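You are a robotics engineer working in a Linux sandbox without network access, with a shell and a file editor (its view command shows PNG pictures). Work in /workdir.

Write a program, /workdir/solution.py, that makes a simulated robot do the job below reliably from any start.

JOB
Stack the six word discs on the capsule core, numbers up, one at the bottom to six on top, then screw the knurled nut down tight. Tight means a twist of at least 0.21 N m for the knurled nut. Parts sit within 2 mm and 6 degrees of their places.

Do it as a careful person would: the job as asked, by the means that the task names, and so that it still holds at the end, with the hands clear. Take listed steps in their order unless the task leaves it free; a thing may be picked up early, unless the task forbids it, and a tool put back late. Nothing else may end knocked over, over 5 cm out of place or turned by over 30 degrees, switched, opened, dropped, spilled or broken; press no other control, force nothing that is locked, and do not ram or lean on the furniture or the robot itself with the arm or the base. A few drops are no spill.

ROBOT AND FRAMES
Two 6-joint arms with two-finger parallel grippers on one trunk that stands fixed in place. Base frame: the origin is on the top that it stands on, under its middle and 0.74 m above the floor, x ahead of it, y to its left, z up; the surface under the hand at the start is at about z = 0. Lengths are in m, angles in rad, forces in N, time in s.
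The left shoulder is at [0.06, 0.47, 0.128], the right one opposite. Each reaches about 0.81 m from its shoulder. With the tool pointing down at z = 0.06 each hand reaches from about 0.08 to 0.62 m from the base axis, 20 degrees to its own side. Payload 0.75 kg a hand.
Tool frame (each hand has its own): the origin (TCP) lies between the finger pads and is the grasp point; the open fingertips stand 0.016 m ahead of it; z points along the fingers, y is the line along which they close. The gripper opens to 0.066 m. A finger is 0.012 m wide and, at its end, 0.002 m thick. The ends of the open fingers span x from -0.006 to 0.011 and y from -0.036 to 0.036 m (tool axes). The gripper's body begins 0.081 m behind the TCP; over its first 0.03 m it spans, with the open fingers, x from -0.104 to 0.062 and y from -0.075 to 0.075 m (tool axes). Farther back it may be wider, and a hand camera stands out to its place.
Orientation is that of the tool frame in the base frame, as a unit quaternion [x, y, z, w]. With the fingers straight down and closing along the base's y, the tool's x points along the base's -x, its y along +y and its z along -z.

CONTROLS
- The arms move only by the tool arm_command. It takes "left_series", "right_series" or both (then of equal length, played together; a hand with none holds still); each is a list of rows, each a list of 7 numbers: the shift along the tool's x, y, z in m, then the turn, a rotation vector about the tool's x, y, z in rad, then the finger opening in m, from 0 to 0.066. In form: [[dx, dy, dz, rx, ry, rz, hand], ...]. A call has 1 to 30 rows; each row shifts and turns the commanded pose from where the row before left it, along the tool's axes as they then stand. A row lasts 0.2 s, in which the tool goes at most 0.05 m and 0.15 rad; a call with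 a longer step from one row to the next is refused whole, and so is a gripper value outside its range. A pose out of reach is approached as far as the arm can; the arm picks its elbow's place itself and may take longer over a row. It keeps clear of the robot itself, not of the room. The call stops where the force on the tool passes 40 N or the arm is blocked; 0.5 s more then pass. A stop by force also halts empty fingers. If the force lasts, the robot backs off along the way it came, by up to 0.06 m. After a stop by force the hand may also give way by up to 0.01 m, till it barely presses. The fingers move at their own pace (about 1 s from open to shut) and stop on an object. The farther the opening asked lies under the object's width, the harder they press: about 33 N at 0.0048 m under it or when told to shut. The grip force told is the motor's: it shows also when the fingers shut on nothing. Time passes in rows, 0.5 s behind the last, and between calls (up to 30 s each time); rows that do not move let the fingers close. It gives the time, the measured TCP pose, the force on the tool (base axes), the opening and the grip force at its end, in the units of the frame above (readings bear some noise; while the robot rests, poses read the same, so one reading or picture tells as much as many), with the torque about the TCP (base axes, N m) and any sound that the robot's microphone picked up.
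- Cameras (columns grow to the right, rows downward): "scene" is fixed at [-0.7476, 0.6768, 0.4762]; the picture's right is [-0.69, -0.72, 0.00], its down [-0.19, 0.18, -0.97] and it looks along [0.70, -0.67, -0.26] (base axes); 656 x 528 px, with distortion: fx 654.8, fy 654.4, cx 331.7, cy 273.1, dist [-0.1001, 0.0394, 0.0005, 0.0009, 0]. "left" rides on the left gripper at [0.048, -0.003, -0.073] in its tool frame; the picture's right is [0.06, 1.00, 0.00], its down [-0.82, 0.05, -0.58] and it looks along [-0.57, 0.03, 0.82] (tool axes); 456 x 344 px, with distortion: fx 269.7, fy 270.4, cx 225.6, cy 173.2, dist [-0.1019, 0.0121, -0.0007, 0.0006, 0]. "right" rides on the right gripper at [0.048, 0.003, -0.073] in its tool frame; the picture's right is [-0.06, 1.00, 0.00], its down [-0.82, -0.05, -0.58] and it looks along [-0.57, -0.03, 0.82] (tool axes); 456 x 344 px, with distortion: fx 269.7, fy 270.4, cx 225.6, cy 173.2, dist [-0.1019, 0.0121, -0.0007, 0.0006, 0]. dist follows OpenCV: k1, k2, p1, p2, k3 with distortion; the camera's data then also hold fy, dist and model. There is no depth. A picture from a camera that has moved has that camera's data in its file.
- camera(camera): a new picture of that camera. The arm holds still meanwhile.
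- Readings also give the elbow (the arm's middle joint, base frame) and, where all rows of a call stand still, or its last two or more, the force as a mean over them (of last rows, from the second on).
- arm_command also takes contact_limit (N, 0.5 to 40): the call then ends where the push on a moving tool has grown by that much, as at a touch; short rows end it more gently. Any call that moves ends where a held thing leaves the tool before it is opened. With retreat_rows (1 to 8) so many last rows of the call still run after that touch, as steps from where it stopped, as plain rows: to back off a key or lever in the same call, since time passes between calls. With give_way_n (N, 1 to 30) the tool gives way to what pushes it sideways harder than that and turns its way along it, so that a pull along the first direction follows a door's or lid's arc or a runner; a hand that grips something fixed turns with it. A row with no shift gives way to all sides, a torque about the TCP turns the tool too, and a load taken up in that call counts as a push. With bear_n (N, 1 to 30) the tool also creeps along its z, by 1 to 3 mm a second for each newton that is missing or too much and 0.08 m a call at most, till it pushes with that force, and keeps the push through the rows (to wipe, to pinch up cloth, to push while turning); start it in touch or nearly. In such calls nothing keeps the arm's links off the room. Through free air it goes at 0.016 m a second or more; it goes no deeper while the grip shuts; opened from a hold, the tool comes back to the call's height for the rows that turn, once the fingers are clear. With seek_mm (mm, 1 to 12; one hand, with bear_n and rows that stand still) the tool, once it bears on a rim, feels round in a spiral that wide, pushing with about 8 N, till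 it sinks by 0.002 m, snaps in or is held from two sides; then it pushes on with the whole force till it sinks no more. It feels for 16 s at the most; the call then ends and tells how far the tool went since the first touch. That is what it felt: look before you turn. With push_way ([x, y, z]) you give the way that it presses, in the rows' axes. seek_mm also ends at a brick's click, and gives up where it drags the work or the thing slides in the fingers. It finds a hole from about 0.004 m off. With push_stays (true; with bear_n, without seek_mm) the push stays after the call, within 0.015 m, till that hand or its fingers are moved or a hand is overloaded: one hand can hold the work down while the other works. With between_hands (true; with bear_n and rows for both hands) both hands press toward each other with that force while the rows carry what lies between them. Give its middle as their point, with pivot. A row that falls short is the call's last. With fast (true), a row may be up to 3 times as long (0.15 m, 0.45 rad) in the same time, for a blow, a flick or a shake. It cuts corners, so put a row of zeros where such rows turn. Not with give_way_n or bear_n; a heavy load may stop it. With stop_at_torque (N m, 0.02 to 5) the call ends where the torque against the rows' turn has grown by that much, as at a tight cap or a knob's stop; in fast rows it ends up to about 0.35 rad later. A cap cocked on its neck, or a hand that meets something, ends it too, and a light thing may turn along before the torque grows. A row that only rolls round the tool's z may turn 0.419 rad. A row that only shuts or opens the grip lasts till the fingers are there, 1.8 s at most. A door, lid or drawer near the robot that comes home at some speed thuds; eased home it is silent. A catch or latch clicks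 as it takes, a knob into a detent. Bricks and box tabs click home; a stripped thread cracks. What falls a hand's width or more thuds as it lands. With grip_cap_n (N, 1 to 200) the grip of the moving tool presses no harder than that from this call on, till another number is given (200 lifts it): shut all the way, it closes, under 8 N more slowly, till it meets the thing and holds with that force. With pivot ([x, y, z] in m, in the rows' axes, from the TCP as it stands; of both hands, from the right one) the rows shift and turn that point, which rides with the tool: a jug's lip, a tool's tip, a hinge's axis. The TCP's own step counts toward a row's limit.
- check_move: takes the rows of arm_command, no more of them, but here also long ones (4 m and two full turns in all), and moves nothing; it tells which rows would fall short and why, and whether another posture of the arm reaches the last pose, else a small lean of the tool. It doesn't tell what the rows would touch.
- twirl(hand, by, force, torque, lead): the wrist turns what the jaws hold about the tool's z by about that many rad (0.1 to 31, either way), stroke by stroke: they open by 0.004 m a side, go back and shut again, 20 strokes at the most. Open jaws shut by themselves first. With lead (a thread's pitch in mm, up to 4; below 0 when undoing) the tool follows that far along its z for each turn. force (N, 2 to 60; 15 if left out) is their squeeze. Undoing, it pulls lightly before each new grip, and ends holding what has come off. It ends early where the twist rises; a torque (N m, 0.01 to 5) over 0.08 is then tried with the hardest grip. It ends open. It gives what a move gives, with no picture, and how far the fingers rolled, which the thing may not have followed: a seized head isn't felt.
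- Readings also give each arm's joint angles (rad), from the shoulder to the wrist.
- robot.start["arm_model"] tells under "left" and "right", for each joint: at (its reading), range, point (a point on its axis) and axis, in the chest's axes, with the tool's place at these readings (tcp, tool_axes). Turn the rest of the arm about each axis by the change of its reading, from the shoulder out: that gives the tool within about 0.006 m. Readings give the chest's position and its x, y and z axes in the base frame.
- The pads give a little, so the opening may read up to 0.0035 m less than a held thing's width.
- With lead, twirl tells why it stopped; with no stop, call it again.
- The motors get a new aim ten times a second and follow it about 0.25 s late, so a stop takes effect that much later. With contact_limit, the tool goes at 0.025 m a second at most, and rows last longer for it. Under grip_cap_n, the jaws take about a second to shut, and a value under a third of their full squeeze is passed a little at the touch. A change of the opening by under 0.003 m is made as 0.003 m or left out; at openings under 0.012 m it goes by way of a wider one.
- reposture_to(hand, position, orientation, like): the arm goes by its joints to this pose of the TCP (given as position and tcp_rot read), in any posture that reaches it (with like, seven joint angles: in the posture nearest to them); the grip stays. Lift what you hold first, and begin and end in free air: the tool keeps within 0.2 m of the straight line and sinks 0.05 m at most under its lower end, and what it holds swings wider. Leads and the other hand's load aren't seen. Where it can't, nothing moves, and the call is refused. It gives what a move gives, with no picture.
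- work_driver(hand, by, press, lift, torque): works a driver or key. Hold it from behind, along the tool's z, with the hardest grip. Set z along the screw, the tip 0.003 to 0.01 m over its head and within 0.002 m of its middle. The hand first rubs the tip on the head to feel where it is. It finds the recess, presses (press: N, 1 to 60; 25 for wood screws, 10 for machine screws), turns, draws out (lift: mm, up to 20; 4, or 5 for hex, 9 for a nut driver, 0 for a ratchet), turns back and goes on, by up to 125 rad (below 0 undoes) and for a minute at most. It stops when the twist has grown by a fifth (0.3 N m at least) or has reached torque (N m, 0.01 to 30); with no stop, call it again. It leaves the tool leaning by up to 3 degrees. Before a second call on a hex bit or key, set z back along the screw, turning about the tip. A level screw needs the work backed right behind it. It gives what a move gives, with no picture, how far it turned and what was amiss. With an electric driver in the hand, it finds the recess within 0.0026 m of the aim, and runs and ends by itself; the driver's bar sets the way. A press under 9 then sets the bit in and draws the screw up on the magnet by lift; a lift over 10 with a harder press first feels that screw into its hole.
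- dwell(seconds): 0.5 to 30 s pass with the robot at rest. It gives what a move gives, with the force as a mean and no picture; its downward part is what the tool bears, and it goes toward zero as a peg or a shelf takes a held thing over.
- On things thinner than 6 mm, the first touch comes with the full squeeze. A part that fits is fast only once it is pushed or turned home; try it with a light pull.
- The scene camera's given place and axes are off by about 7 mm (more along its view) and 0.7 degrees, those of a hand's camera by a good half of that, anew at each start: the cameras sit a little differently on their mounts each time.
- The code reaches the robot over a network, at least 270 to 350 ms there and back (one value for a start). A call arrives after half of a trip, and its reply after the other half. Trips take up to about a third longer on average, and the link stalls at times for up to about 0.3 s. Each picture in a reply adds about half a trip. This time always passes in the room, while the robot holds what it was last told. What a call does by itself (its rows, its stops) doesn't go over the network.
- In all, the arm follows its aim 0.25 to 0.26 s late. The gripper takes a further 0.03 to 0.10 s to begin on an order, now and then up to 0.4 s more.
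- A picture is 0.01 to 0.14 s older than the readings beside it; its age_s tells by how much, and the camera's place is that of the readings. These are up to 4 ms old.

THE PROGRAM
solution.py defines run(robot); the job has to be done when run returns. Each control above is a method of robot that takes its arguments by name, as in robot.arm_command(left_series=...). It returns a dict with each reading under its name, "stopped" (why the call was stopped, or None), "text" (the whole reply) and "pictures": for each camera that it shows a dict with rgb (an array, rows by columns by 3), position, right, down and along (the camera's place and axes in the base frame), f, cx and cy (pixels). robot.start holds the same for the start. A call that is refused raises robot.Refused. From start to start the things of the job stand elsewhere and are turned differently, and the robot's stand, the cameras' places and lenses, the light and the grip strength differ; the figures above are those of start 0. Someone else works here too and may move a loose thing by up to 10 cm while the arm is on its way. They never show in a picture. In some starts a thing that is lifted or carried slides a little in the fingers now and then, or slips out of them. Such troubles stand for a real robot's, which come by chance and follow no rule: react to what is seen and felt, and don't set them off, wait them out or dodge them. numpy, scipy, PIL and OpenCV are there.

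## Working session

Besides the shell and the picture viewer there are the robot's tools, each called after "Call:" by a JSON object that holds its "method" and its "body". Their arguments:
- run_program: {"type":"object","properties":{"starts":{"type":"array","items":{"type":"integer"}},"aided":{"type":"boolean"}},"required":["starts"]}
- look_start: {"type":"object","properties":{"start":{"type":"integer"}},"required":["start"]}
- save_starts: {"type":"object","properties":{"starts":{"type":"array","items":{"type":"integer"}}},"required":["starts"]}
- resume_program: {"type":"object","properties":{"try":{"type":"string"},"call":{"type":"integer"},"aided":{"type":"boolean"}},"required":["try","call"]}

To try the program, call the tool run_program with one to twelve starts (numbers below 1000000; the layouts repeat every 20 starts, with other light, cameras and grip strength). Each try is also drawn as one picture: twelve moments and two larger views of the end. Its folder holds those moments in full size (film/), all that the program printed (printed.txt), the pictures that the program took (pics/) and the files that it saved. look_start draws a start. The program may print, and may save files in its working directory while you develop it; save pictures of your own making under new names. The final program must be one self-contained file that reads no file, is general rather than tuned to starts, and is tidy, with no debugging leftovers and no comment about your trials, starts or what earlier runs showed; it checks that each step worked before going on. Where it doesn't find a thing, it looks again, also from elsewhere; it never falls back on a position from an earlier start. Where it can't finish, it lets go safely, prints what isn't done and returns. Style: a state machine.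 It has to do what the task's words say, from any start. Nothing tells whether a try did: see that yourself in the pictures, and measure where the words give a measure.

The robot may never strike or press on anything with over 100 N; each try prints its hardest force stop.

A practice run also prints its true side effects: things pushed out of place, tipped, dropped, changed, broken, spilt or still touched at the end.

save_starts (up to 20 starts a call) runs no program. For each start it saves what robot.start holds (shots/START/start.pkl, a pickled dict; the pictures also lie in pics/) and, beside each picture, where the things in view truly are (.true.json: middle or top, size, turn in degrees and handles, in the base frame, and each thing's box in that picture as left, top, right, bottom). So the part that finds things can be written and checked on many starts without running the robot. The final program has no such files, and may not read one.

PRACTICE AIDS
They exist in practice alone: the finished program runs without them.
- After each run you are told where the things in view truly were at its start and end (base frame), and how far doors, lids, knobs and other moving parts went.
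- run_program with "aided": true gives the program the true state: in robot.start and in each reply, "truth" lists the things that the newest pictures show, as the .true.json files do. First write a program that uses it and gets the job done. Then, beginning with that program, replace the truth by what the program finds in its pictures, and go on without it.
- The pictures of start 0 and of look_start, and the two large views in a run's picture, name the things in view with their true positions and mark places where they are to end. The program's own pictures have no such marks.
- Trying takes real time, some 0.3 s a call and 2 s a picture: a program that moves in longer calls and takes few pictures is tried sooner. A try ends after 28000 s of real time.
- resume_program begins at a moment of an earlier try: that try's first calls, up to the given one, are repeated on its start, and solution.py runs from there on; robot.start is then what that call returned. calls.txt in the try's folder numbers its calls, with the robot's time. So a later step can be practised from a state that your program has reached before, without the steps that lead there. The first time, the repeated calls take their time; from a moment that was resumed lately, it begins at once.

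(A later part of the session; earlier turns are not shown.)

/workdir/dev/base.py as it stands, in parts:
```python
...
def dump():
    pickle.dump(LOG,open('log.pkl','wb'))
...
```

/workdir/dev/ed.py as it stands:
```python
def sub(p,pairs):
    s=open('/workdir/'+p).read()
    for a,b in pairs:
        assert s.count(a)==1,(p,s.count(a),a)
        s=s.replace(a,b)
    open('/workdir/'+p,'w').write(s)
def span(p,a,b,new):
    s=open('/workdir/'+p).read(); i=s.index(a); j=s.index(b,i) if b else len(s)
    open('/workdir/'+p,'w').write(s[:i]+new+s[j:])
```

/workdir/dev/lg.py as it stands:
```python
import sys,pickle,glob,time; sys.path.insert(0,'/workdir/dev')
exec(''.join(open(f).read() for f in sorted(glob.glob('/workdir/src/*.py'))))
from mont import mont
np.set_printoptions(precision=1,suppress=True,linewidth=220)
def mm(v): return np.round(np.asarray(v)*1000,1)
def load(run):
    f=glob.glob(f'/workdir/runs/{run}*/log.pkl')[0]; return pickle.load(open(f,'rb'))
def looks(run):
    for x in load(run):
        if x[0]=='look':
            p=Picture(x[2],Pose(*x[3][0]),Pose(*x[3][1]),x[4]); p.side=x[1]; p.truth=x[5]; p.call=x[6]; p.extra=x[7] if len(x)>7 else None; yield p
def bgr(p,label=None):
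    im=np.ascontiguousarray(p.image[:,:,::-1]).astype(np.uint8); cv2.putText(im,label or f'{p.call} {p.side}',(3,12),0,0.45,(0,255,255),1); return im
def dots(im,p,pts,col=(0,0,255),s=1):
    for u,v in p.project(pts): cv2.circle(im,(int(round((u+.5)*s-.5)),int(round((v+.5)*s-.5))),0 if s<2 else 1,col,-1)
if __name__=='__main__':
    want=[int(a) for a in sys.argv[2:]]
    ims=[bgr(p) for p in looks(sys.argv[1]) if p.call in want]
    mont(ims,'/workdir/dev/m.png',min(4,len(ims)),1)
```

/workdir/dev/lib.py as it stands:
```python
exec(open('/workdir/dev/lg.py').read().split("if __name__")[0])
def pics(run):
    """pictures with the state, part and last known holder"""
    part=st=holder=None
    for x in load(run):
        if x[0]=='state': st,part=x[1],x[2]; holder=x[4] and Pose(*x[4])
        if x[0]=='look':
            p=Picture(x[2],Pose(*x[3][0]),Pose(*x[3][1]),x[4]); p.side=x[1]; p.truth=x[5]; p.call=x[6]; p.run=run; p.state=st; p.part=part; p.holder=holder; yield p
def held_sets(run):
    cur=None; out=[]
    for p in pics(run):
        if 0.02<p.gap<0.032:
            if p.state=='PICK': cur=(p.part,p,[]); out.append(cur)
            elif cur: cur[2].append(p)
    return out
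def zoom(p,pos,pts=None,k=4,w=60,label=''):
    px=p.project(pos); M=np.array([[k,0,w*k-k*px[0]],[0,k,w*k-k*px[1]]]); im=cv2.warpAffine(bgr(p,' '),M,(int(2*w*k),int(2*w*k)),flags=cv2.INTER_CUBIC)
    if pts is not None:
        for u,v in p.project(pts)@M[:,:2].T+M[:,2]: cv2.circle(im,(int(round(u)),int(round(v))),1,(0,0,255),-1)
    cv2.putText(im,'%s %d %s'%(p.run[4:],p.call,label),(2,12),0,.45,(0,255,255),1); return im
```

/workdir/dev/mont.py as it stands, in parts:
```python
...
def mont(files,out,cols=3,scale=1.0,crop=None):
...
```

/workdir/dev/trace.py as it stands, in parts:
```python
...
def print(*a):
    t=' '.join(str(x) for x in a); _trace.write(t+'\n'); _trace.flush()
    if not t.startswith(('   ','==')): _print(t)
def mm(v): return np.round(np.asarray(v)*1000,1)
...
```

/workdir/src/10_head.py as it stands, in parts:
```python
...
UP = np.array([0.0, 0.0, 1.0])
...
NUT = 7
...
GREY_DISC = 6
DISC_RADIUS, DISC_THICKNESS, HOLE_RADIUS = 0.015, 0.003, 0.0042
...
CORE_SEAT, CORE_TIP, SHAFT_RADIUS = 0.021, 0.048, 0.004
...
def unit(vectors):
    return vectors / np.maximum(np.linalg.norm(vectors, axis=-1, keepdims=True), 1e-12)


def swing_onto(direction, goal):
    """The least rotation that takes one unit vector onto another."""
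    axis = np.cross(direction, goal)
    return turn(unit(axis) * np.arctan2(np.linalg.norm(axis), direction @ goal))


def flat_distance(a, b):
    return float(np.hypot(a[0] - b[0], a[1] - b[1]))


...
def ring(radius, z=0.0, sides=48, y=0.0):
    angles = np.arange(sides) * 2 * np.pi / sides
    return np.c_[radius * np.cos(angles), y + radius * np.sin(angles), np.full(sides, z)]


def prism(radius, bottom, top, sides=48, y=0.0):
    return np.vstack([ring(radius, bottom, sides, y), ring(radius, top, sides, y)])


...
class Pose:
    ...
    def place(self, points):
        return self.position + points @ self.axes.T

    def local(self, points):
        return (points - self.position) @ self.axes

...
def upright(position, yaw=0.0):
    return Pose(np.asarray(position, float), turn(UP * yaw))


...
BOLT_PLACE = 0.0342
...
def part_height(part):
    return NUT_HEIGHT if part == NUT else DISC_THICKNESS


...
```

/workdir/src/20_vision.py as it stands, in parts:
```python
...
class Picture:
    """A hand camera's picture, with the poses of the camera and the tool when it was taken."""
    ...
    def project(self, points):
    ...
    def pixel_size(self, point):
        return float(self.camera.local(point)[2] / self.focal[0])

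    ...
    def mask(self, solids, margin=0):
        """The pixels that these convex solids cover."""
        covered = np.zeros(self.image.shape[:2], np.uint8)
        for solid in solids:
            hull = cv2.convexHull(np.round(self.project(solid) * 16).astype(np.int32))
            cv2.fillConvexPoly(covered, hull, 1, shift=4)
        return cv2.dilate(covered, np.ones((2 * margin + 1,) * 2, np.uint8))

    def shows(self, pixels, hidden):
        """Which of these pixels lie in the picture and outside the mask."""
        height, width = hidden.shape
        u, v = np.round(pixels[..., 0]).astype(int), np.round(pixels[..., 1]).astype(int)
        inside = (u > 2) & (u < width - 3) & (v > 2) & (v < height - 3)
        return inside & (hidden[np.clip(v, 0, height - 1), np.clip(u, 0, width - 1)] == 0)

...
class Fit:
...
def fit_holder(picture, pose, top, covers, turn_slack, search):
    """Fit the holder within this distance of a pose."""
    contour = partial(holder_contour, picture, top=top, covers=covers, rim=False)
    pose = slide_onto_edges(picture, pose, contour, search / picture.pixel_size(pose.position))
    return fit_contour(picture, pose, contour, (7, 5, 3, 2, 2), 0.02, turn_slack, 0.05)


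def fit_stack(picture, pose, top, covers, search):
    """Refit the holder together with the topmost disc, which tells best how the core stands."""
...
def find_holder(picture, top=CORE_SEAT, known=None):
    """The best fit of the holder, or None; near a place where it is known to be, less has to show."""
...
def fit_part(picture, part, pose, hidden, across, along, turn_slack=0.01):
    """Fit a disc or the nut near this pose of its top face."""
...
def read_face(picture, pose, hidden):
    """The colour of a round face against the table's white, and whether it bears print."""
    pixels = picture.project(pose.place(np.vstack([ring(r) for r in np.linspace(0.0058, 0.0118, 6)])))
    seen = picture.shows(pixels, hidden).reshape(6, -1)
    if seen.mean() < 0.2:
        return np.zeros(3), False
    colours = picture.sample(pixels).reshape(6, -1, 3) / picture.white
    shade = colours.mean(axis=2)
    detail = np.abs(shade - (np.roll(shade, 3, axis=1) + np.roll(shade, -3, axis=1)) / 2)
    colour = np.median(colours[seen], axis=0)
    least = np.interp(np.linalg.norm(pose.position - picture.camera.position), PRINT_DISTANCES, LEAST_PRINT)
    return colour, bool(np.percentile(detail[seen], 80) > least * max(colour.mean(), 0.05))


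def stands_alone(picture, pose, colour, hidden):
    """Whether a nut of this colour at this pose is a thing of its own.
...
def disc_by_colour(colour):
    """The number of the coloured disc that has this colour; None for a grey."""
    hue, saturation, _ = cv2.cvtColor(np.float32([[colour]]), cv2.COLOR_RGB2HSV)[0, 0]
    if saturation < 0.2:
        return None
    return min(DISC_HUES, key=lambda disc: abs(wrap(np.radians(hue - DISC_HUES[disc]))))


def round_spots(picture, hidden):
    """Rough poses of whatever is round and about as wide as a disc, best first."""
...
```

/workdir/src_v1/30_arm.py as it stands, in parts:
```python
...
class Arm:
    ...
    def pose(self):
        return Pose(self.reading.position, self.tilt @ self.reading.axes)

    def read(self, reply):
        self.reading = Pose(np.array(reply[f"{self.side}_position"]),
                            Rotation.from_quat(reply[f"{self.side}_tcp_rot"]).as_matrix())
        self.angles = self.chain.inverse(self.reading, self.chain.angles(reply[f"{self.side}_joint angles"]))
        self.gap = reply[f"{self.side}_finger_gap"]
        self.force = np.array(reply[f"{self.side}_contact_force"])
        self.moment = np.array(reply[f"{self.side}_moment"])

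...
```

```bash
cd /workdir && cat > dev/w3.py <<'E'
exec(open('/workdir/dev/lib.py').read())
import os
from multiprocessing import Pool
def seed(picture,pose,top,search=.005):
    middle, eye = pose.place(UP * top), picture.camera.position
    sight = fit_part(picture, GREY_DISC, Pose(middle, pose.axes), picture.fingers, search, 0.003).pose.position - eye
    pivot = pose.place(UP * 0.008)
    swing = swing_onto(pose.axes[:, 2], unit(eye + sight * (middle - eye)[2] / sight[2] - pivot))
    return Pose(pivot + swing @ (pose.position - pivot), swing @ pose.axes)
def one(run):
    L=load(run); out=[]; last=L[0][1]; st=None; holder=None
    for x in L:
        if x[0] in('arm_command',): last=x[2]
        if x[0]=='state': st,part=x[1],x[2]; holder=x[4] and Pose(*x[4])
        if x[0]!='look' or holder is None: continue
        p=Picture(x[2],Pose(*x[3][0]),Pose(*x[3][1]),x[4]); R=Rotation.from_quat(last[x[1]+'_tcp_rot']).as_matrix()
        n=part-1; row=dict(run=run,call=x[6],st=st,part=part,side=x[1])
        if st in('INSPECT','FIND_PART') and 0.1<p.tool.position[2]<0.12 and flat_distance(p.tool.position,holder.position)<0.06:
            if st=='INSPECT': n=min(part,6)
            if n==0 or (st=='INSPECT' and part==7): continue
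            top=CORE_SEAT+n*DISC_THICKNESS
            f=find_holder(p,top+.003,holder)
            if not f: continue
            M={'old':f}
            g=f
            for _ in range(6): g=fit_holder(p,g.pose,top,[],(.05,.05,.1),0)
            M['conv']=g
            s=seed(p,f.pose,top); s=seed(p,fit_holder(p,s,top,[],(.0005,.0005,.1),0).pose,top,.002); M['seed']=Fit(s,0,0)
            M['rim']=fit_stack(p,f.pose,top,[],.005)
            for k in(.01,.02,.04): M['s%g'%k]=fit_holder(p,s,top,[],(k,k,.1),0)
            row.update(n=n,M={k:np.degrees((R@p.tool.axes.T@m.pose.axes[:,2])[:2]) for k,m in M.items()},S={k:m.support for k,m in M.items()}); out.append(row)
    return out
if __name__=='__main__':
    runs=[os.path.basename(d) for a in sys.argv[1:] for d in sorted(glob.glob(f'/workdir/runs/{a}*'))]
    with Pool() as P: R=sum(P.map(one,runs),[])
    pickle.dump(R,open('/workdir/dev/w3.pkl','wb'))
    np.set_printoptions(precision=2)
    for k in R[0]['M']:
        d=[]
        for run in runs:
            for side in('left','right'):
                X=np.array([r['M'][k] for r in R if r['run']==run and r['side']==side])
                if len(X)>3: d+=list((X-X.mean(0))*np.sqrt(len(X)/(len(X)-1)))
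        print(k,len(d),np.std(d,0),'support %.3f'%np.mean([r['S'][k] for r in R]))
    np.set_printoptions(precision=1)
    for r in R:
        if r['part']==7 and np.abs(r['M']['old']-r['M']['seed']).max()>.8: print(r['run'][9:],r['side'][0],*('%s %s'%(k,v) for k,v in r['M'].items()))
E
time python dev/w3.py 024 026 027
```

```text
old 204 [0.33 0.22] support 0.926
conv 204 [0.37 0.18] support 0.926
seed 204 [0.74 1.12] support 0.000
rim 204 [0.58 0.46] support 0.924
s0.01 204 [0.67 0.81] support 0.918
s0.02 204 [0.51 0.41] support 0.925
s0.04 204 [0.35 0.2 ] support 0.926
54 r old [ 0.8 -1.2] conv [ 1.7 -1.3] seed [ 1.7 -2. ] rim [ 1.9 -2.2] s0.01 [ 1.7 -1.7] s0.02 [ 1.7 -1.4] s0.04 [ 1.7 -1.3]
56 r old [-5.2  3.6] conv [-5.4  3.5] seed [-6.9  2.7] rim [-6.8  2.4] s0.01 [-6.8  3. ] s0.02 [-6.5  3.3] s0.04 [-6.   3.4]
57 r old [1.  0.9] conv [0.4 0.9] seed [0.2 1.3] rim [0.2 1.1] s0.01 [0.2 1.1] s0.02 [0.2 1. ] s0.04 [0.2 0.9]
71 r old [1.8 3.1] conv [1.4 2.7] seed [0.7 3.3] rim [0.8 3.1] s0.01 [0.8 3. ] s0.02 [1.  2.8] s0.04 [1.2 2.7]
100 r old [-0.1 -0.3] conv [-0.2 -0.3] seed [-1.3 -0.4] rim [-1.3 -0.5] s0.01 [-1.2 -0.4] s0.02 [-1.  -0.4] s0.04 [-0.7 -0.4]
101 r old [0.3 1.5] conv [0.4 1.5] seed [-1.1  1.6] rim [-1.   1.6] s0.01 [-1.   1.6] s0.02 [-0.6  1.6] s0.04 [-0.1  1.5]
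106 r old [-1.  -0.2] conv [-2.  -0.4] seed [-3.4 -0.6] rim [-3.4 -0.8] s0.01 [-3.3 -0.5] s0.02 [-3.  -0.4] s0.04 [-2.6 -0.4]
109 r old [-1.5  1.4] conv [-1.9  1.4] seed [-2.8  1.8] rim [-2.8  1.4] s0.01 [-2.7  1.6] s0.02 [-2.5  1.5] s0.04 [-2.2  1.4]
110 r old [0.1 0.2] conv [-0.2 -0.5] seed [ 0.  -0.7] rim [ 0.  -0.7] s0.01 [ 0.  -0.6] s0.02 [-0.  -0.5] s0.04 [-0.  -0.5]
111 r old [1.5 3.2] conv [1.6 3.2] seed [0.2 3.4] rim [0.3 3.2] s0.01 [0.4 3.2] s0.02 [0.7 3.2] s0.04 [1.2 3.2]
114 r old [-0.1 -1. ] conv [ 0.4 -1.2] seed [ 2.5 -1.7] rim [ 2.4 -1.9] s0.01 [ 2.3 -1.4] s0.02 [ 1.9 -1.3] s0.04 [ 1.2 -1.2]
114 l old [ 0.6 -1.6] conv [ 0.4 -1.6] seed [-0.5 -2.1] rim [-0.4 -1.8] s0.01 [-0.4 -1.8] s0.02 [-0.3 -1.7] s0.04 [-0.  -1.6]
116 r old [-2.6  3.6] conv [-5.7  3.6] seed [-6.5  4. ] rim [-6.3  3.9] s0.01 [-6.4  3.8] s0.02 [-6.4  3.7] s0.04 [-6.1  3.6]
117 r old [1.2 1.2] conv [1.2 1.2] seed [-0.   0.7] rim [0.  0.6] s0.01 [0.1 1. ] s0.02 [0.3 1.1] s0.04 [0.8 1.2]
119 r old [1.7 4.2] conv [1.9 4.2] seed [0.4 4.5] rim [0.5 4.2] s0.01 [0.5 4.4] s0.02 [0.8 4.3] s0.04 [1.3 4.3]
real	0m53.947s
user	1m44.407s
sys	0m0.515s
```

```bash
cd /workdir && cat > dev/w4.py <<'E'
exec(open('/workdir/dev/lib.py').read())
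R=pickle.load(open('/workdir/dev/w3.pkl','rb'))
ims=[]
for run in sorted({r['run'] for r in R})[-9:]:
    rows=[r for r in R if r['run']==run]; want={r['call']:r for r in rows if r['part']==7 or (r['n']==int(run[-1])%5+1)}
    seen=set()
    for p in pics(run):
        if p.call in want and want[p.call]['n'] not in seen:
            n=want[p.call]['n']; seen.add(n); top=CORE_SEAT+n*DISC_THICKNESS
            f=find_holder(p,top+.003,p.holder); g=fit_stack(p,f.pose,top,[],.005).pose
            ims.append(zoom(p,g.place(UP*.043),g.place(ring(.004,CORE_TIP,12)),k=6,w=24))
mont(ims,'/workdir/dev/m.png',6,1)
E
python dev/w4.py
```

```text
(no output)
```

View /workdir/dev/m.png

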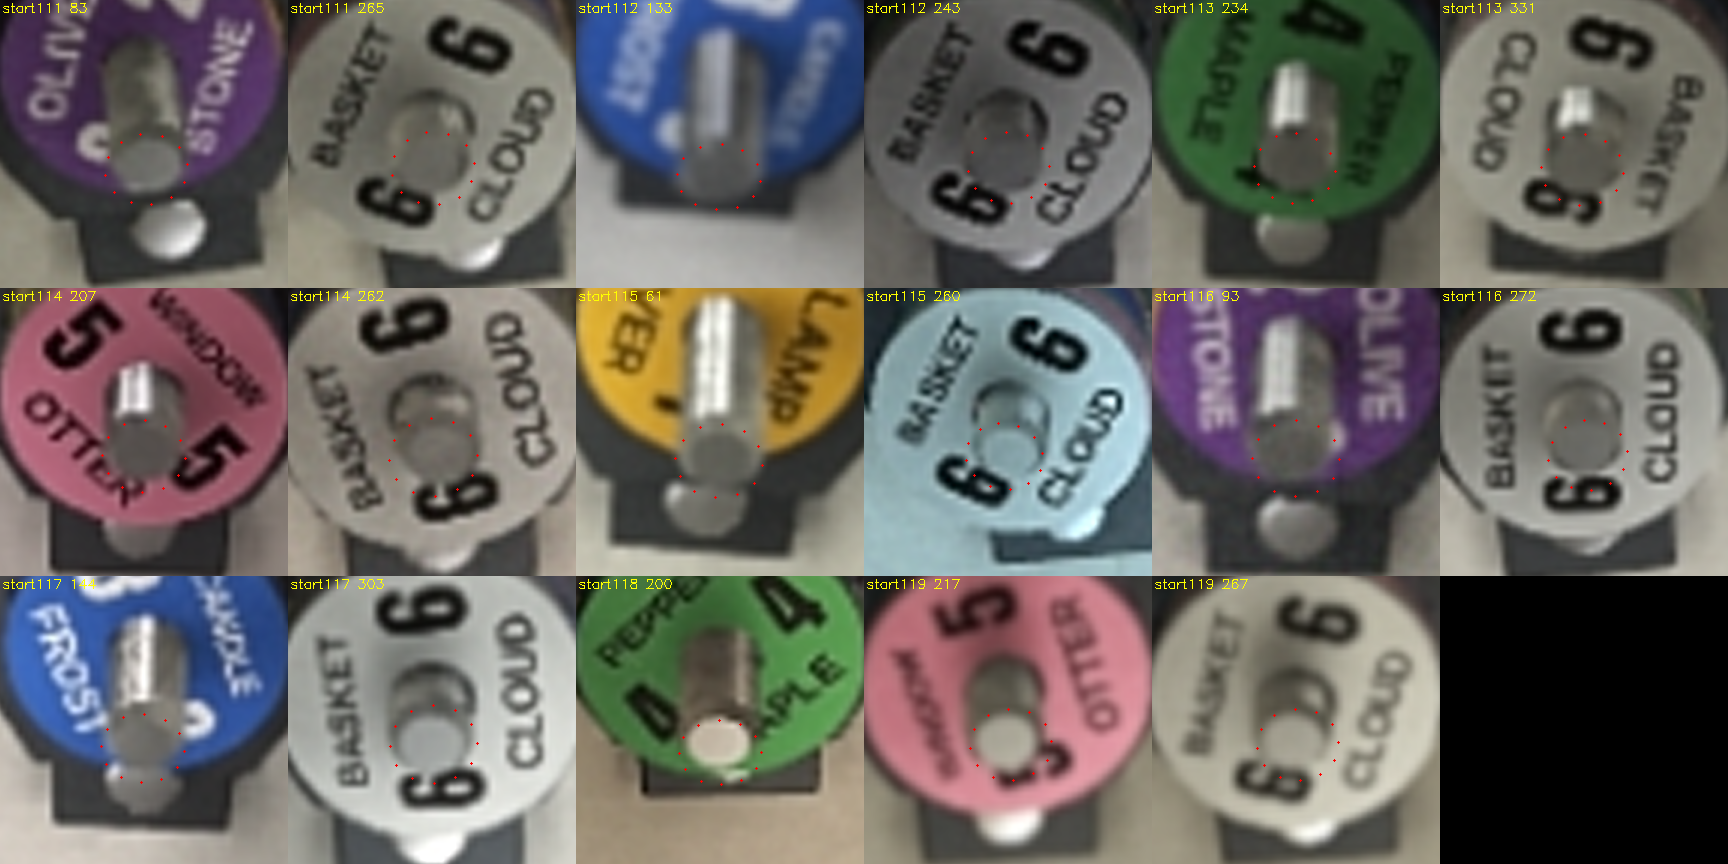

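```bash
cd /workdir && cat > dev/w5.py <<'E'
exec(open('/workdir/dev/lib.py').read())
import os
for run in [os.path.basename(d) for a in sys.argv[1:] for d in sorted(glob.glob(f'/workdir/runs/{a}*'))]:
    L=load(run); st=None; last=None; out=''
    for x in L:
        if x[0]=='state': st=x[1]
        if x[0]=='arm_command':
            side='left' if 'left_series' in x[1] else 'right'; r=x[2]
            if st=='SEAT_NUT' and 'stop_at_torque' in x[1]:
                d=np.array(r[side+'_position'])-last[side+'_position']
                print(run[9:].ljust(4),mm(d),'turn %.1f'%sum(w[5] for w in x[1][side+'_series']),np.array(last[side+'_contact_force']),np.array(r[side+'_contact_force']),r['stopped'] or '',[l for l in r['text'].split('\n') if not l.startswith(('left','right','chest','time'))])
            last=r
E
python dev/w5.py 024 026 027 | cut -c1-200
```

```text
54   [ 1.3 -5.8 -2. ] turn 3.0 [ 3.4 10.7  8.9] [ 1.  -0.3  6.8]  []
55   [ 0.  -0.5 -2.5] turn 3.0 [0.7 0.7 6.8] [-0.3 -1.4  7.4]  []
56   [ 0.4 -2.1 -0.8] turn 3.1 [ 0.4 -0.2  6.6] [-0.3  0.3  7.1]  []
57   [ 0.3  0.4 -0.6] turn 3.1 [-0.2 -0.7  7.5] [-0.5 -0.5  6.4]  []
59   [ 0.2 -3.5 -0.6] turn 3.3 [1.7 1.6 9.4] [-5.4 -8.4  3.9]  []
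71   [ 0.6 -0.5 -0.4] turn 3.3 [ 2.8  2.9 11. ] [-0.9 -2.5  4.3]  []
100  [ 0.4 -1.6 -0.3] turn 3.1 [-0.2  1.7  7.7] [-0.8 -2.3  5.6]  []
101  [ 9.4 -5.1  0.3] turn 3.2 [-3.9 -6.6  7.9] [ 0.9 -4.6 -0.9]  []
101  [ 0.4 -0.3 -0.4] turn 3.2 [1.5 1.5 7. ] [0.9 1.1 6.9]  []
102  [-0.5  1.  -0.4] turn 2.4 [1.8 0.5 7.7] [-2.1  6.3  3.6]  []
103  [-0.7 -2.9 -0.8] turn 3.0 [ 4.2 12.5  7.3] [-0.1  0.3  3.7]  []
104  [-0.1 -1.5 -0.7] turn 3.2 [0.8 3.5 7.2] [-0.6  0.2  8. ]  ['head pan, tilt: [-0.084, 1.084]']
105  [ 0.9 -1.7 -0.8] turn 3.3 [-0.2  0.8  6.3] [-1.5 -2.9  7.3]  []
106  [-0.2 -0.8 -0.1] turn 3.2 [ 0.7 -0.2  8.6] [-2.5 -6.3  3.2]  []
107  [ 0.1  0.6 -0.9] turn 3.1 [-0.1 -0.1  6.4] [ 0.8 -0.2  7. ]  []
108  [ 0.5 -2.2 -1.9] turn 3.1 [1.3 3.4 9.9] [ 1.6 -0.4  4.9]  []
109  [ 1.  -2.8 -0.8] turn 3.3 [3.7 6.3 6.8] [2.8 2.5 7.1]  []
110  [ 1.2 -2.  -2.1] turn 3.1 [0.3 1.3 6.2] [-1.3 -4.2  5.1]  []
111  [ 0.4 -1.6 -0.2] turn 3.3 [0.7 0.9 6.8] [-1.5 -5.4  2.3]  []
112  [ 0.8 -0.6 -1.4] turn 3.3 [-2.5 -2.8  8.1] [ 0.  -0.3  6.4]  []
113  [-0.9  0.9 -0.2] turn 2.2 [-1.6  4.1  6.6] [-1.5  3.4  5.8]  []
114  [ 1.7 -0.1  0. ] turn 3.0 [-0.8 -2.1  6.7] [0.3 1.  4.8]  []
115  [ 0.5 -1.8 -0.5] turn 3.0 [-1.4 -0.4  9.6] [-0.8 -3.8  4.5]  []
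116  [ 2.1 -1.7 -0.3] turn 3.2 [1.9 3.9 9.3] [ 1.4 -1.4  2.4]  []
116  [-3.5  3.4 -1. ] turn 2.3 [ 6.2 -9.7  9.8] [ 3.3 -5.2 -0.3] stopped in row 7 (left hand): the torque grew by the amount asked; the commanded pose is now the measured one ['stopped in row 7 (left 
117  [ 0.5 -1.1 -0.3] turn 3.0 [0.7 2.2 7.1] [0.3 1.7 6.6]  []
118  [ 0.2 -2.1 -0.7] turn 3.4 [ 0.5 -0.1  7.7] [-2.8 -3.6  7.1]  []
119  [ 0.1 -1.3 -1. ] turn 3.3 [1.9 4.1 7.4] [-2.8 -3.3  2.2]  []
```

```bash
cd /workdir && echo 113; grep -n -A8 "== INSPECT part 2" runs/027_start113/trace.txt | grep -v "^--" | cut -c1-140 | grep "INSP\|holder\|inspected\|note"; grep -B14 "== SET_DOWN" runs/027_start113/trace.txt | cut -c1-140 | grep "held\|arm \|target"; grep "arm .* lean" runs/027_start113/trace.txt | tail -3; echo 116; grep -B8 -A12 "PICK, disc 5" runs/027_start116/trace.txt | cut -c1-150;  echo 114; grep -B9 "PICK, the" runs/027_start114/trace.txt | cut -c1-150 | grep "note\|arm \|PICK\|!!"; grep '!!' runs/027_start114/trace.txt | cut -c1-200
```

```text
113
166:== INSPECT part 2 [110] t 143.8 cpu 11
168-   [112] holder s0.90 v1.00 [286.7  49.6  -0.2] ax [-0.   0.3] tilt [-0.6  0.5  0. ]
169-   [112] note 5[147  73  16] 7[195 -43  40]
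170-   [112] inspected s0.82 v1.00 top [144.2  21.7   2.1] True
173-   [114] note 6[207 133  21] 5[147  69  16] 7[172 -76  20] 3[422  65  14]
207:== INSPECT part 2 [142] t 199.6 cpu 22
209-   [144] holder s0.95 v1.00 [279.1  53.5   1.9] ax [ 1.2 -1.7] tilt [-1.7 -1.2  0. ]
210-   [144] inspected s0.81 v1.00 top [ 0.1 -0.9 28.5] True
214-   [147] holder s0.95 v0.96 [286.8  50.1  -0.2] ax [ 0.2 -0.1] tilt [-0.7  0.3  0. ]
215-   [147] note 5[147  73  15] 7[170 -90   4]
   [331] arm left lean 0.08 target [ 174.8 -108.    -3.7]
   [335] target s0.94 v1.00 [175.1 -81.8  15.6] ax [0. 0.] tool [ 0.8 -4.8 18.3] ax [-4.7  0.3]
   [338] target s0.88 v1.00 [174.7 -81.7  15.1] ax [0. 0.] tool [ 2.1 -0.   5.4] ax [-4.6  0.2]
   [340] held s0.95 v0.69 [2.3 0.  5.1] ax [-4.6  0.2]
   [269] arm left lean 0.00 target [204.8 133.9  21.4]
   [331] arm left lean 0.08 target [ 174.8 -108.    -3.7]
   [350] arm left lean 0.00 target [204.1 281.5  27.7]
116
   [175] l -> [290.9  -9.7 110. ] err [ 1.7  2.  -8.6] [ 0.8 -0.1  0.2] F [  6.2 -12.5  -0.5] gap 66.1
   [176] holder s0.91 v0.86 [291.4 -40.9   0.3] ax [-0.   0.2] tilt [-1.2 -3.7  0. ]
   [176] inspected s0.69 v1.00 top [-0.4  0.6 35.3] True
== FIND_PART part 5 [176] t 240.2 cpu 15
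   [176] arm left lean 0.00 target [139.1  24.9  -2.5]
== PICK part 5 [176] t 240.2 cpu 15
   [177] l -> [139.1  22.4  79.5] err [-0.5  1.2 -2. ] [0.2 0.1 0.3] F [0.3 2.2 1.4] gap 47.9
   [178] note 5[139  61  21]
PICK, disc 5: it does not show where it was seen before
== RECOVER part 5 [178] t 244.2 cpu 16
   [179] grip 66 gap 66.1 force 0.0 at [138.3  23.3  77.2]
== INSPECT part 5 [179] t 247.2 cpu 16
   [180] l -> [291.4 -40.6 140. ] err [-3.8 10.3  5.1] [ 0.1 -0.2  0.2] F [-5.7 12.7 -3. ] gap 66.1
   [181] holder s0.96 v0.92 [291.2 -39.6   0.3] ax [ 0.1 -0.5] tilt [-1.6 -3.8  0. ]
   [181] note 7[ 339 -146   20]
   [181] inspected s0.55 v1.00 top [-25.6  29.1  -9.5] False
== FIND_PART part 5 [181] t 250.5 cpu 17
   [182] l -> [180.   93.3 170. ] err [-4.   3.7 -4.5] [-0.4  0.2 -0.4] F [ 2.9 -7.8  0.7] gap 66.1
   [183] note 5[140  58  23] 6[192 124  22]
   [184] l -> [180.   23.3 170. ] err [ 0.   0.5 -1.3] [-0.   0.1  0.2] F [-2.   8.3 -2.6] gap 66.1
   [185] note 
114
   [465] note 3[373 223 -11] 7[120  48  14]
   [467] note 
   [467] arm right lean 0.00 target [120.4  48.4  14.5]
== PICK part 7 [467] t 753.4 cpu 86
   [469] note 
PICK, the knurled nut: it does not show where it was seen before
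   [629] note 7[317 277  49]
   [631] note 
   [631] arm left lean 0.00 target [317.3 276.8  49.2]
== PICK part 7 [631] t 1077.5 cpu 139
   [633] note 
PICK, the knurled nut: it does not show where it was seen before
   [709] note 7[330 275  46]
   [711] note 
   [711] arm left lean 0.00 target [329.8 275.4  45.6]
== PICK part 7 [711] t 1228.4 cpu 167
   [713] note 
PICK, the knurled nut: it does not show where it was seen before
```

```bash
cd /workdir && grep "note .*7\[" runs/027_start114/trace.txt | tail -32 | cut -c1-90 | tr '\n' ';' | sed 's/  */ /g'; cat > dev/w6.py <<'E'
exec(open('/workdir/dev/lib.py').read())
ims=[]
for p in pics('027_start114'):
    if p.call>290 and p.call<480:
        px=p.project(np.array([.31,.495,.014]))
        if p.shows(px[None],p.fingers)[0] and p.camera.local(np.array([.31,.495,.014]))[2]>.05: im=bgr(p); cv2.circle(im,tuple(px.astype(int).tolist()),30,(0,0,255),1); ims.append(im)
    if p.call in(294,469,629,633): ims.append(bgr(p))
print(len(ims)); mont(ims[:4]+ims[-4:],'/workdir/dev/m.png',4,1)
E
python dev/w6.py
```

```text
 [170] note 5[133 75 21] 7[247 34 -2]; [251] note 7[ 92 -186 29] 7[131 54 24]; [258] note 7[ 58 -195 8]; [260] note 7[ 69 -200 27]; [264] note 7[ 64 -199 14]; [294] note 7[406 -14 59]; [366] note 7[343 67 44]; [368] note 7[151 63 53]; [400] note 7[ 44 -382 43]; [456] note 7[ 17 363 30]; [465] note 3[373 223 -11] 7[120 48 14]; [517] note 7[356 73 -4]; [523] note 7[488 294 9]; [564] note 7[500 289 -3]; [597] note 7[319 283 54]; [601] note 7[326 274 36]; [629] note 7[317 277 49]; [640] note 7[167 233 14] 7[ 93 210 21]; [695] note 7[333 275 22] 7[330 281 44]; [697] note 7[164 230 8] 7[ 80 202 4]; [709] note 7[330 275 46];16
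```

View /workdir/dev/m.png

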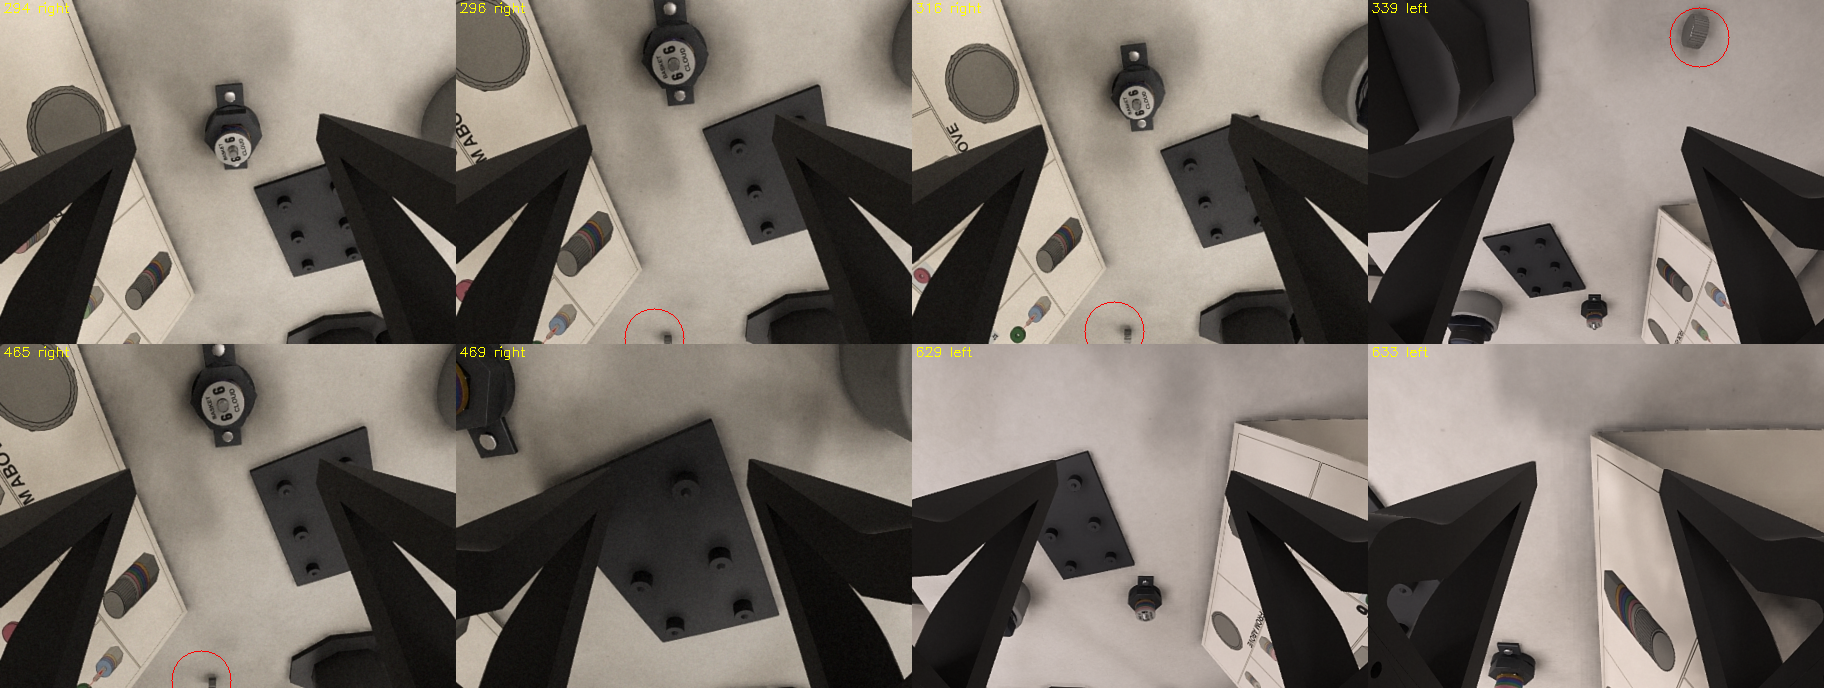

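```bash
cd /workdir && cp src_v1/20_vision.py src/20_vision.py && cp src_v1/10_head.py src/10_head.py && cat > dev/w7.py <<'E'
exec(open('/workdir/dev/lib.py').read())
import os
from multiprocessing import Pool
def one(run):
    out=[]
    for p in pics(run):
        if p.state=='INSPECT' and p.part<7:
            top=CORE_SEAT+p.part*DISC_THICKNESS
            f=find_holder(p,top,p.holder)
            if not f: continue
            at=Pose(f.pose.place(UP*top),f.pose.axes); shaft=p.mask([f.pose.place(prism(.005,top,CORE_TIP,12))],3)
            r=[fit_part(p,p.part,at,h,.004,d,.05) for h,d in((p.fingers,.012),(p.fingers|shaft,.012),(p.fingers|shaft,.004))]
            out.append((run,p.call,p.part,[x.support for x in r],[mm(f.pose.local(x.pose.position)-UP*top) for x in r],[read_face(p,x.pose,h) for x,h in zip(r,(p.fingers,p.fingers|shaft,p.fingers|shaft))]))
    return out
if __name__=='__main__':
    runs=[os.path.basename(d) for a in sys.argv[1:] for d in sorted(glob.glob(f'/workdir/runs/{a}*'))]
    with Pool() as P: R=sum(P.map(one,runs),[])
    np.set_printoptions(precision=2)
    for k in range(3):
        ok=[r for r in R if (disc_by_colour(r[5][2][0]) or 6)==r[2]]
        print(k,len(ok),np.percentile([r[3][k] for r in ok],[0,1,5,50]),np.std([r[4][k] for r in ok],0),np.abs([r[4][k] for r in ok]).max(0),sum(not r[5][k][1] for r in ok))
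    for r in R:
        if min(r[3])<.7 or not all(x[1] for x in r[5]): print(r[:3],np.array(r[3]),r[4][1],[x[1] for x in r[5]],[disc_by_colour(x[0]) for x in r[5]])
E
time python dev/w7.py 024 026 027
```

```text
0 157 [0.59 0.6  0.64 0.73] [0.35 0.88 1.44] [1.4 3.4 6.1] 0
1 157 [0.63 0.66 0.71 0.78] [0.34 0.91 1.58] [1.3 3.6 6.8] 0
2 157 [0.62 0.66 0.71 0.78] [0.33 0.65 1.09] [1.3 2.2 3.6] 0
('024_start54', 121, 2) [0.64 0.74 0.74] [-0.3  0.6  2.9] [True, True, True] [2, 2, 2]
('024_start54', 328, 6) [0.66 0.76 0.76] [-0.2  0.3  1.5] [True, True, True] [None, None, None]
('024_start55', 166, 4) [0.69 0.74 0.74] [-0.3  0.5  0.2] [True, True, True] [4, 4, 4]
('024_start55', 260, 6) [0.7 0.8 0.8] [-0.4 -0.1 -0.2] [True, True, True] [None, None, None]
('024_start56', 87, 2) [0.69 0.73 0.73] [-0.4  0.3  2.4] [True, True, True] [2, 2, 2]
('024_start56', 321, 6) [0.66 0.78 0.78] [-0.7  0.2  0.8] [True, True, True] [None, None, None]
('024_start57', 114, 3) [0.7  0.74 0.75] [-0.1  0.8  2.3] [True, True, True] [3, 3, 3]
('024_start57', 156, 4) [0.63 0.66 0.67] [-0.3  0.6  2.2] [True, True, True] [4, 4, 4]
('024_start59', 68, 1) [0.69 0.75 0.75] [ 0.1 -0.2  0. ] [True, True, True] [1, 1, 1]
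('024_start59', 225, 6) [0.69 0.71 0.71] [ 0.2 -1.1  2.6] [True, True, True] [None, None, None]
('024_start71', 72, 1) [0.68 0.78 0.78] [ 0.5 -0.4 -0.2] [True, True, True] [1, 1, 1]
('026_start100', 92, 2) [0.7  0.74 0.77] [-0.3  0.   1.1] [True, True, True] [2, 2, 2]
('026_start100', 126, 3) [0.69 0.79 0.79] [ 0.2 -0.7  1.6] [True, True, True] [3, 3, 3]
('026_start101', 164, 3) [0.67 0.79 0.79] [-0.2  1.1  3. ] [True, True, True] [3, 3, 3]
('026_start102', 125, 2) [0.66 0.75 0.72] [0.1 1.2 4.5] [True, True, True] [2, 2, 2]
('026_start102', 159, 3) [0.68 0.74 0.76] [0.1 0.8 2.3] [True, True, True] [3, 3, 3]
('026_start102', 199, 4) [0.66 0.78 0.78] [-0.6  1.2  2.5] [True, True, True] [4, 4, 4]
('026_start102', 232, 5) [0.69 0.78 0.78] [-0.5  0.6  1.9] [True, True, True] [5, 5, 5]
('026_start102', 267, 6) [0.6  0.73 0.73] [-0.3 -0.6 -0.6] [True, True, True] [None, None, None]
('026_start103', 84, 2) [0.68 0.78 0.78] [ 0.4 -0.3 -0.1] [True, True, True] [2, 2, 2]
('026_start103', 241, 6) [0.7  0.78 0.78] [-0.1 -0.2 -0.3] [True, True, True] [None, None, None]
('026_start104', 182, 4) [0.67 0.74 0.74] [0.1 1.5 3.4] [True, True, True] [4, 4, 4]
('026_start106', 90, 2) [0.69 0.8  0.82] [-0.4  0.7  1.7] [True, True, True] [2, 2, 2]
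('026_start106', 140, 3) [0.68 0.79 0.79] [-0.2  1.2  2.3] [True, True, True] [3, 3, 3]
('026_start106', 179, 4) [0.68 0.75 0.76] [-0.1  0.9  1.9] [True, True, True] [4, 4, 4]
('026_start106', 228, 5) [0.69 0.8  0.8 ] [-0.6  0.1  0.4] [True, True, True] [5, 5, 5]
('026_start106', 264, 6) [0.64 0.74 0.74] [-1.3  0.6  1.6] [True, True, True] [None, None, None]
('026_start107', 265, 5) [0.7  0.75 0.75] [-0.1 -0.5  1.1] [True, True, True] [5, 5, 5]
('026_start107', 312, 6) [0.65 0.68 0.68] [0.1 0.9 1.1] [True, True, True] [None, None, None]
('027_start108', 89, 2) [0.69 0.75 0.73] [-0.   1.8  4.9] [True, True, True] [2, 2, 2]
('027_start108', 183, 4) [0.68 0.77 0.78] [-0.4  1.4  2.8] [True, True, True] [4, 4, 4]
('027_start108', 215, 5) [0.7 0.8 0.8] [-0.6 -0.7  0.1] [True, True, True] [5, 5, 5]
('027_start108', 247, 6) [0.62 0.71 0.71] [-0.2  0.6  1.5] [True, True, True] [None, None, None]
('027_start110', 96, 2) [0.69 0.81 0.78] [0.1 2.1 5.2] [True, True, True] [2, 2, 2]
('027_start110', 208, 5) [0.68 0.82 0.82] [-0.5  0.1  0.1] [True, True, True] [5, 5, 5]
('027_start110', 238, 6) [0.6  0.73 0.73] [-0.5  1.9  3.3] [True, True, True] [None, None, None]
('027_start111', 49, 1) [0.66 0.74 0.77] [-0.7  0.8  1.3] [True, True, True] [1, 1, 1]
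('027_start111', 83, 2) [0.7  0.76 0.69] [-0.2 -1.9  4.1] [True, True, True] [2, 2, 2]
('027_start111', 181, 4) [0.63 0.63 0.62] [0.  3.1 6.8] [True, True, True] [4, 4, 4]
('027_start112', 133, 3) [0.61 0.71 0.71] [-0.1  2.2  2.9] [True, True, True] [3, 3, 3]
('027_start112', 167, 4) [0.64 0.7  0.7 ] [-0.1 -1.   0.1] [True, True, True] [4, 4, 4]
('027_start113', 185, 3) [0.68 0.76 0.76] [0.5 1.2 1.4] [True, True, True] [3, 3, 3]
('027_start114', 168, 4) [0.68 0.75 0.75] [-0.2  0.9  1.2] [True, True, True] [4, 4, 4]
('027_start115', 180, 4) [0.67 0.68 0.68] [ 0.1 -0.2  0.5] [True, True, True] [4, 4, 4]
('027_start115', 253, 6) [0.59 0.65 0.66] [0.3 0.6 0.8] [True, True, True] [None, None, None]
real	0m30.157s
user	0m56.315s
sys	0m1.026s
```

```bash
cd /workdir && cat > dev/w8.py <<'E'
exec(open('/workdir/dev/lib.py').read())
ims=[]
for p in pics('027_start113'):
    if p.call in(112,144):
        top=CORE_SEAT+p.part*DISC_THICKNESS
        f=find_holder(p,top,p.holder); S=swing_onto(f.pose.axes[:,2],UP); T=p.tool
        mv=lambda q:Pose(T.position+S@(q.position-T.position),S@q.axes)
        h=mv(f.pose); p.camera=mv(p.camera); p.tool=mv(T)
        x=fit_part(p,p.part,upright(h.place(UP*top)),p.fingers,.004,.012,.05); print(x.support,mm(x.pose.position-h.position),read_face(p,x.pose,p.fingers))
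        ims.append(zoom(p,x.pose.position,x.pose.place(ring(.015,0,24)),k=5,w=45))
mont(ims,'/workdir/dev/m.png',2,1)
E
python dev/w8.py
```

```text
0.7130434782608696 [-0.  -1.  26.8] (array([0.5, 0.5, 0.6], dtype=float32), True)
0.8070175438596491 [ 0.1 -0.9 28.5] (array([0.4, 0.3, 0.5], dtype=float32), True)
```

View /workdir/dev/m.png

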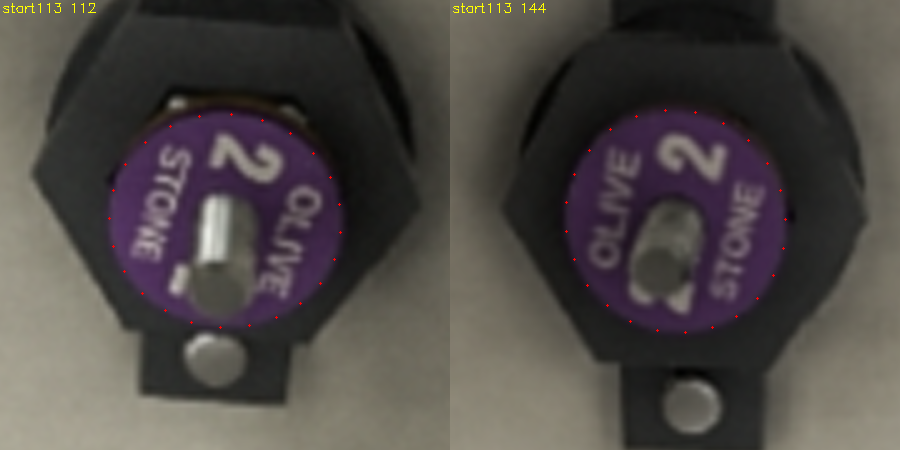

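```bash
cd /workdir && python - <<'E'
exec(open('dev/ed.py').read())
sub('src/20_vision.py',[("""    colour = np.median(colours[seen], axis=0)
""","""    chroma = np.ptp(colours[seen], axis=1)
    colour = np.median(colours[seen][chroma >= np.median(chroma)], axis=0)
""")])
E
cat > dev/w9.py <<'E'
exec(open('/workdir/dev/lib.py').read())
import os
from multiprocessing import Pool
def one(run):
    out=[]; P=[p for p in pics(run)]
    for p in P:
        if p.holder is None or p.gap<.04 or p.tool.position[2]<.06 or p.state not in('FIND_PART','INSPECT','PICK','FIND_CORE'): continue
        solids = [prism(0.018, 0.012, CORE_TIP)] + [ring(0.008, 0.006, 12, y) for y in (-BOLT_PLACE, BOLT_PLACE)]
        hid=p.fingers | p.mask([p.holder.place(s) for s in solids], 2)
        for pt in round_spots(p,hid):
            eye=p.camera.position; depth=.17*np.linalg.norm(pt-eye)
            fit=fit_part(p,GREY_DISC,upright(pt),hid,.002,depth); colour,printed=read_face(p,fit.pose,hid)
            part=disc_by_colour(colour) or (GREY_DISC if printed and fit.support>.7 else NUT); dsup=fit.support; alone=True
            if part==NUT:
                fit=fit_part(p,NUT,upright(pt),hid,.008,depth); colour,printed=read_face(p,fit.pose,hid); alone=stands_alone(p,fit.pose,colour,hid)
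            if fit.support<.55 or fit.visible<.6 or colour.max()<.15 or not -.02<fit.pose.position[2]-part_height(part)<.045: continue
            out.append(dict(run=run,call=p.call,st=p.state,due=p.part,part=part,pos=fit.pose.position,s=fit.support,ds=dsup,v=fit.visible,colour=colour,printed=printed,alone=alone,dist=np.linalg.norm(fit.pose.position-eye),holder=p.holder.position,
              im=zoom(p,fit.pose.position,None,k=float(np.clip(p.pixel_size(fit.pose.position)*2300,1,5)),w=60/float(np.clip(p.pixel_size(fit.pose.position)*2300,1,5)))[:119,:119]))
    return out
if __name__=='__main__':
    runs=[os.path.basename(d) for a in sys.argv[1:] for d in sorted(glob.glob(f'/workdir/runs/{a}*'))]
    with Pool() as P: R=sum(P.map(one,runs,1),[])
    pickle.dump(R,open('/workdir/dev/w9.pkl','wb')); print(len(R))
E
time python dev/w9.py 024 025 026 027
```

```text
6269
real	9m12.080s
user	17m45.131s
sys	0m4.303s
```

```bash
cd /workdir && cat > dev/w10.py <<'E'
exec(open('/workdir/dev/lib.py').read())
R=pickle.load(open('/workdir/dev/w9.pkl','rb'))
np.set_printoptions(precision=2)
sat=lambda c: cv2.cvtColor(np.float32([[c]]),cv2.COLOR_RGB2HSV)[0,0]
import collections
for part in range(1,8):
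    X=[r for r in R if r['part']==part and r['s']>.7 and (r['printed'] or part==7) and r['alone']]
    H=np.array([sat(r['colour']) for r in X]); print(part,len(X),'hue',np.percentile(H[:,0],[1,50,99]),'sat',np.percentile(H[:,1],[0,1,50,99,100]))
N=[r for r in R if r['part']==7 and r['s']>=.7 and not r['printed'] and r['alone'] and flat_distance(r['pos'],r['holder'])>.02]
print(len(N))
N.sort(key=lambda r:r['s'])
ims=[]
for r in N[:112]:
    im=r['im'].copy(); im[:16]=0; cv2.putText(im,'%.2f z%d d%d c%.2f'%(r['s'],r['pos'][2]*1e3,r['dist']*100,r['colour'].mean()),(0,11),0,.33,(0,255,255),1); ims.append(im)
mont(ims,'/workdir/dev/m.png',16,1)
E
python dev/w10.py
```

```text
1 113 hue [38.96 43.14 54.92] sat [0.56 0.58 0.71 0.78 0.78]
2 131 hue [254.89 272.46 275.8 ] sat [0.23 0.28 0.47 0.52 0.52]
3 125 hue [210.86 220.09 222.77] sat [0.39 0.46 0.65 0.71 0.72]
4 158 hue [126.35 129.93 136.16] sat [0.3  0.34 0.46 0.48 0.49]
5 256 hue [319.75 334.99 341.5 ] sat [0.2  0.21 0.33 0.41 0.42]
6 343 hue [ 33.37 212.94 321.3 ] sat [0.   0.01 0.04 0.2  0.2 ]
7 739 hue [ 30.02 213.92 234.66] sat [0.   0.01 0.07 0.17 0.34]
560
```

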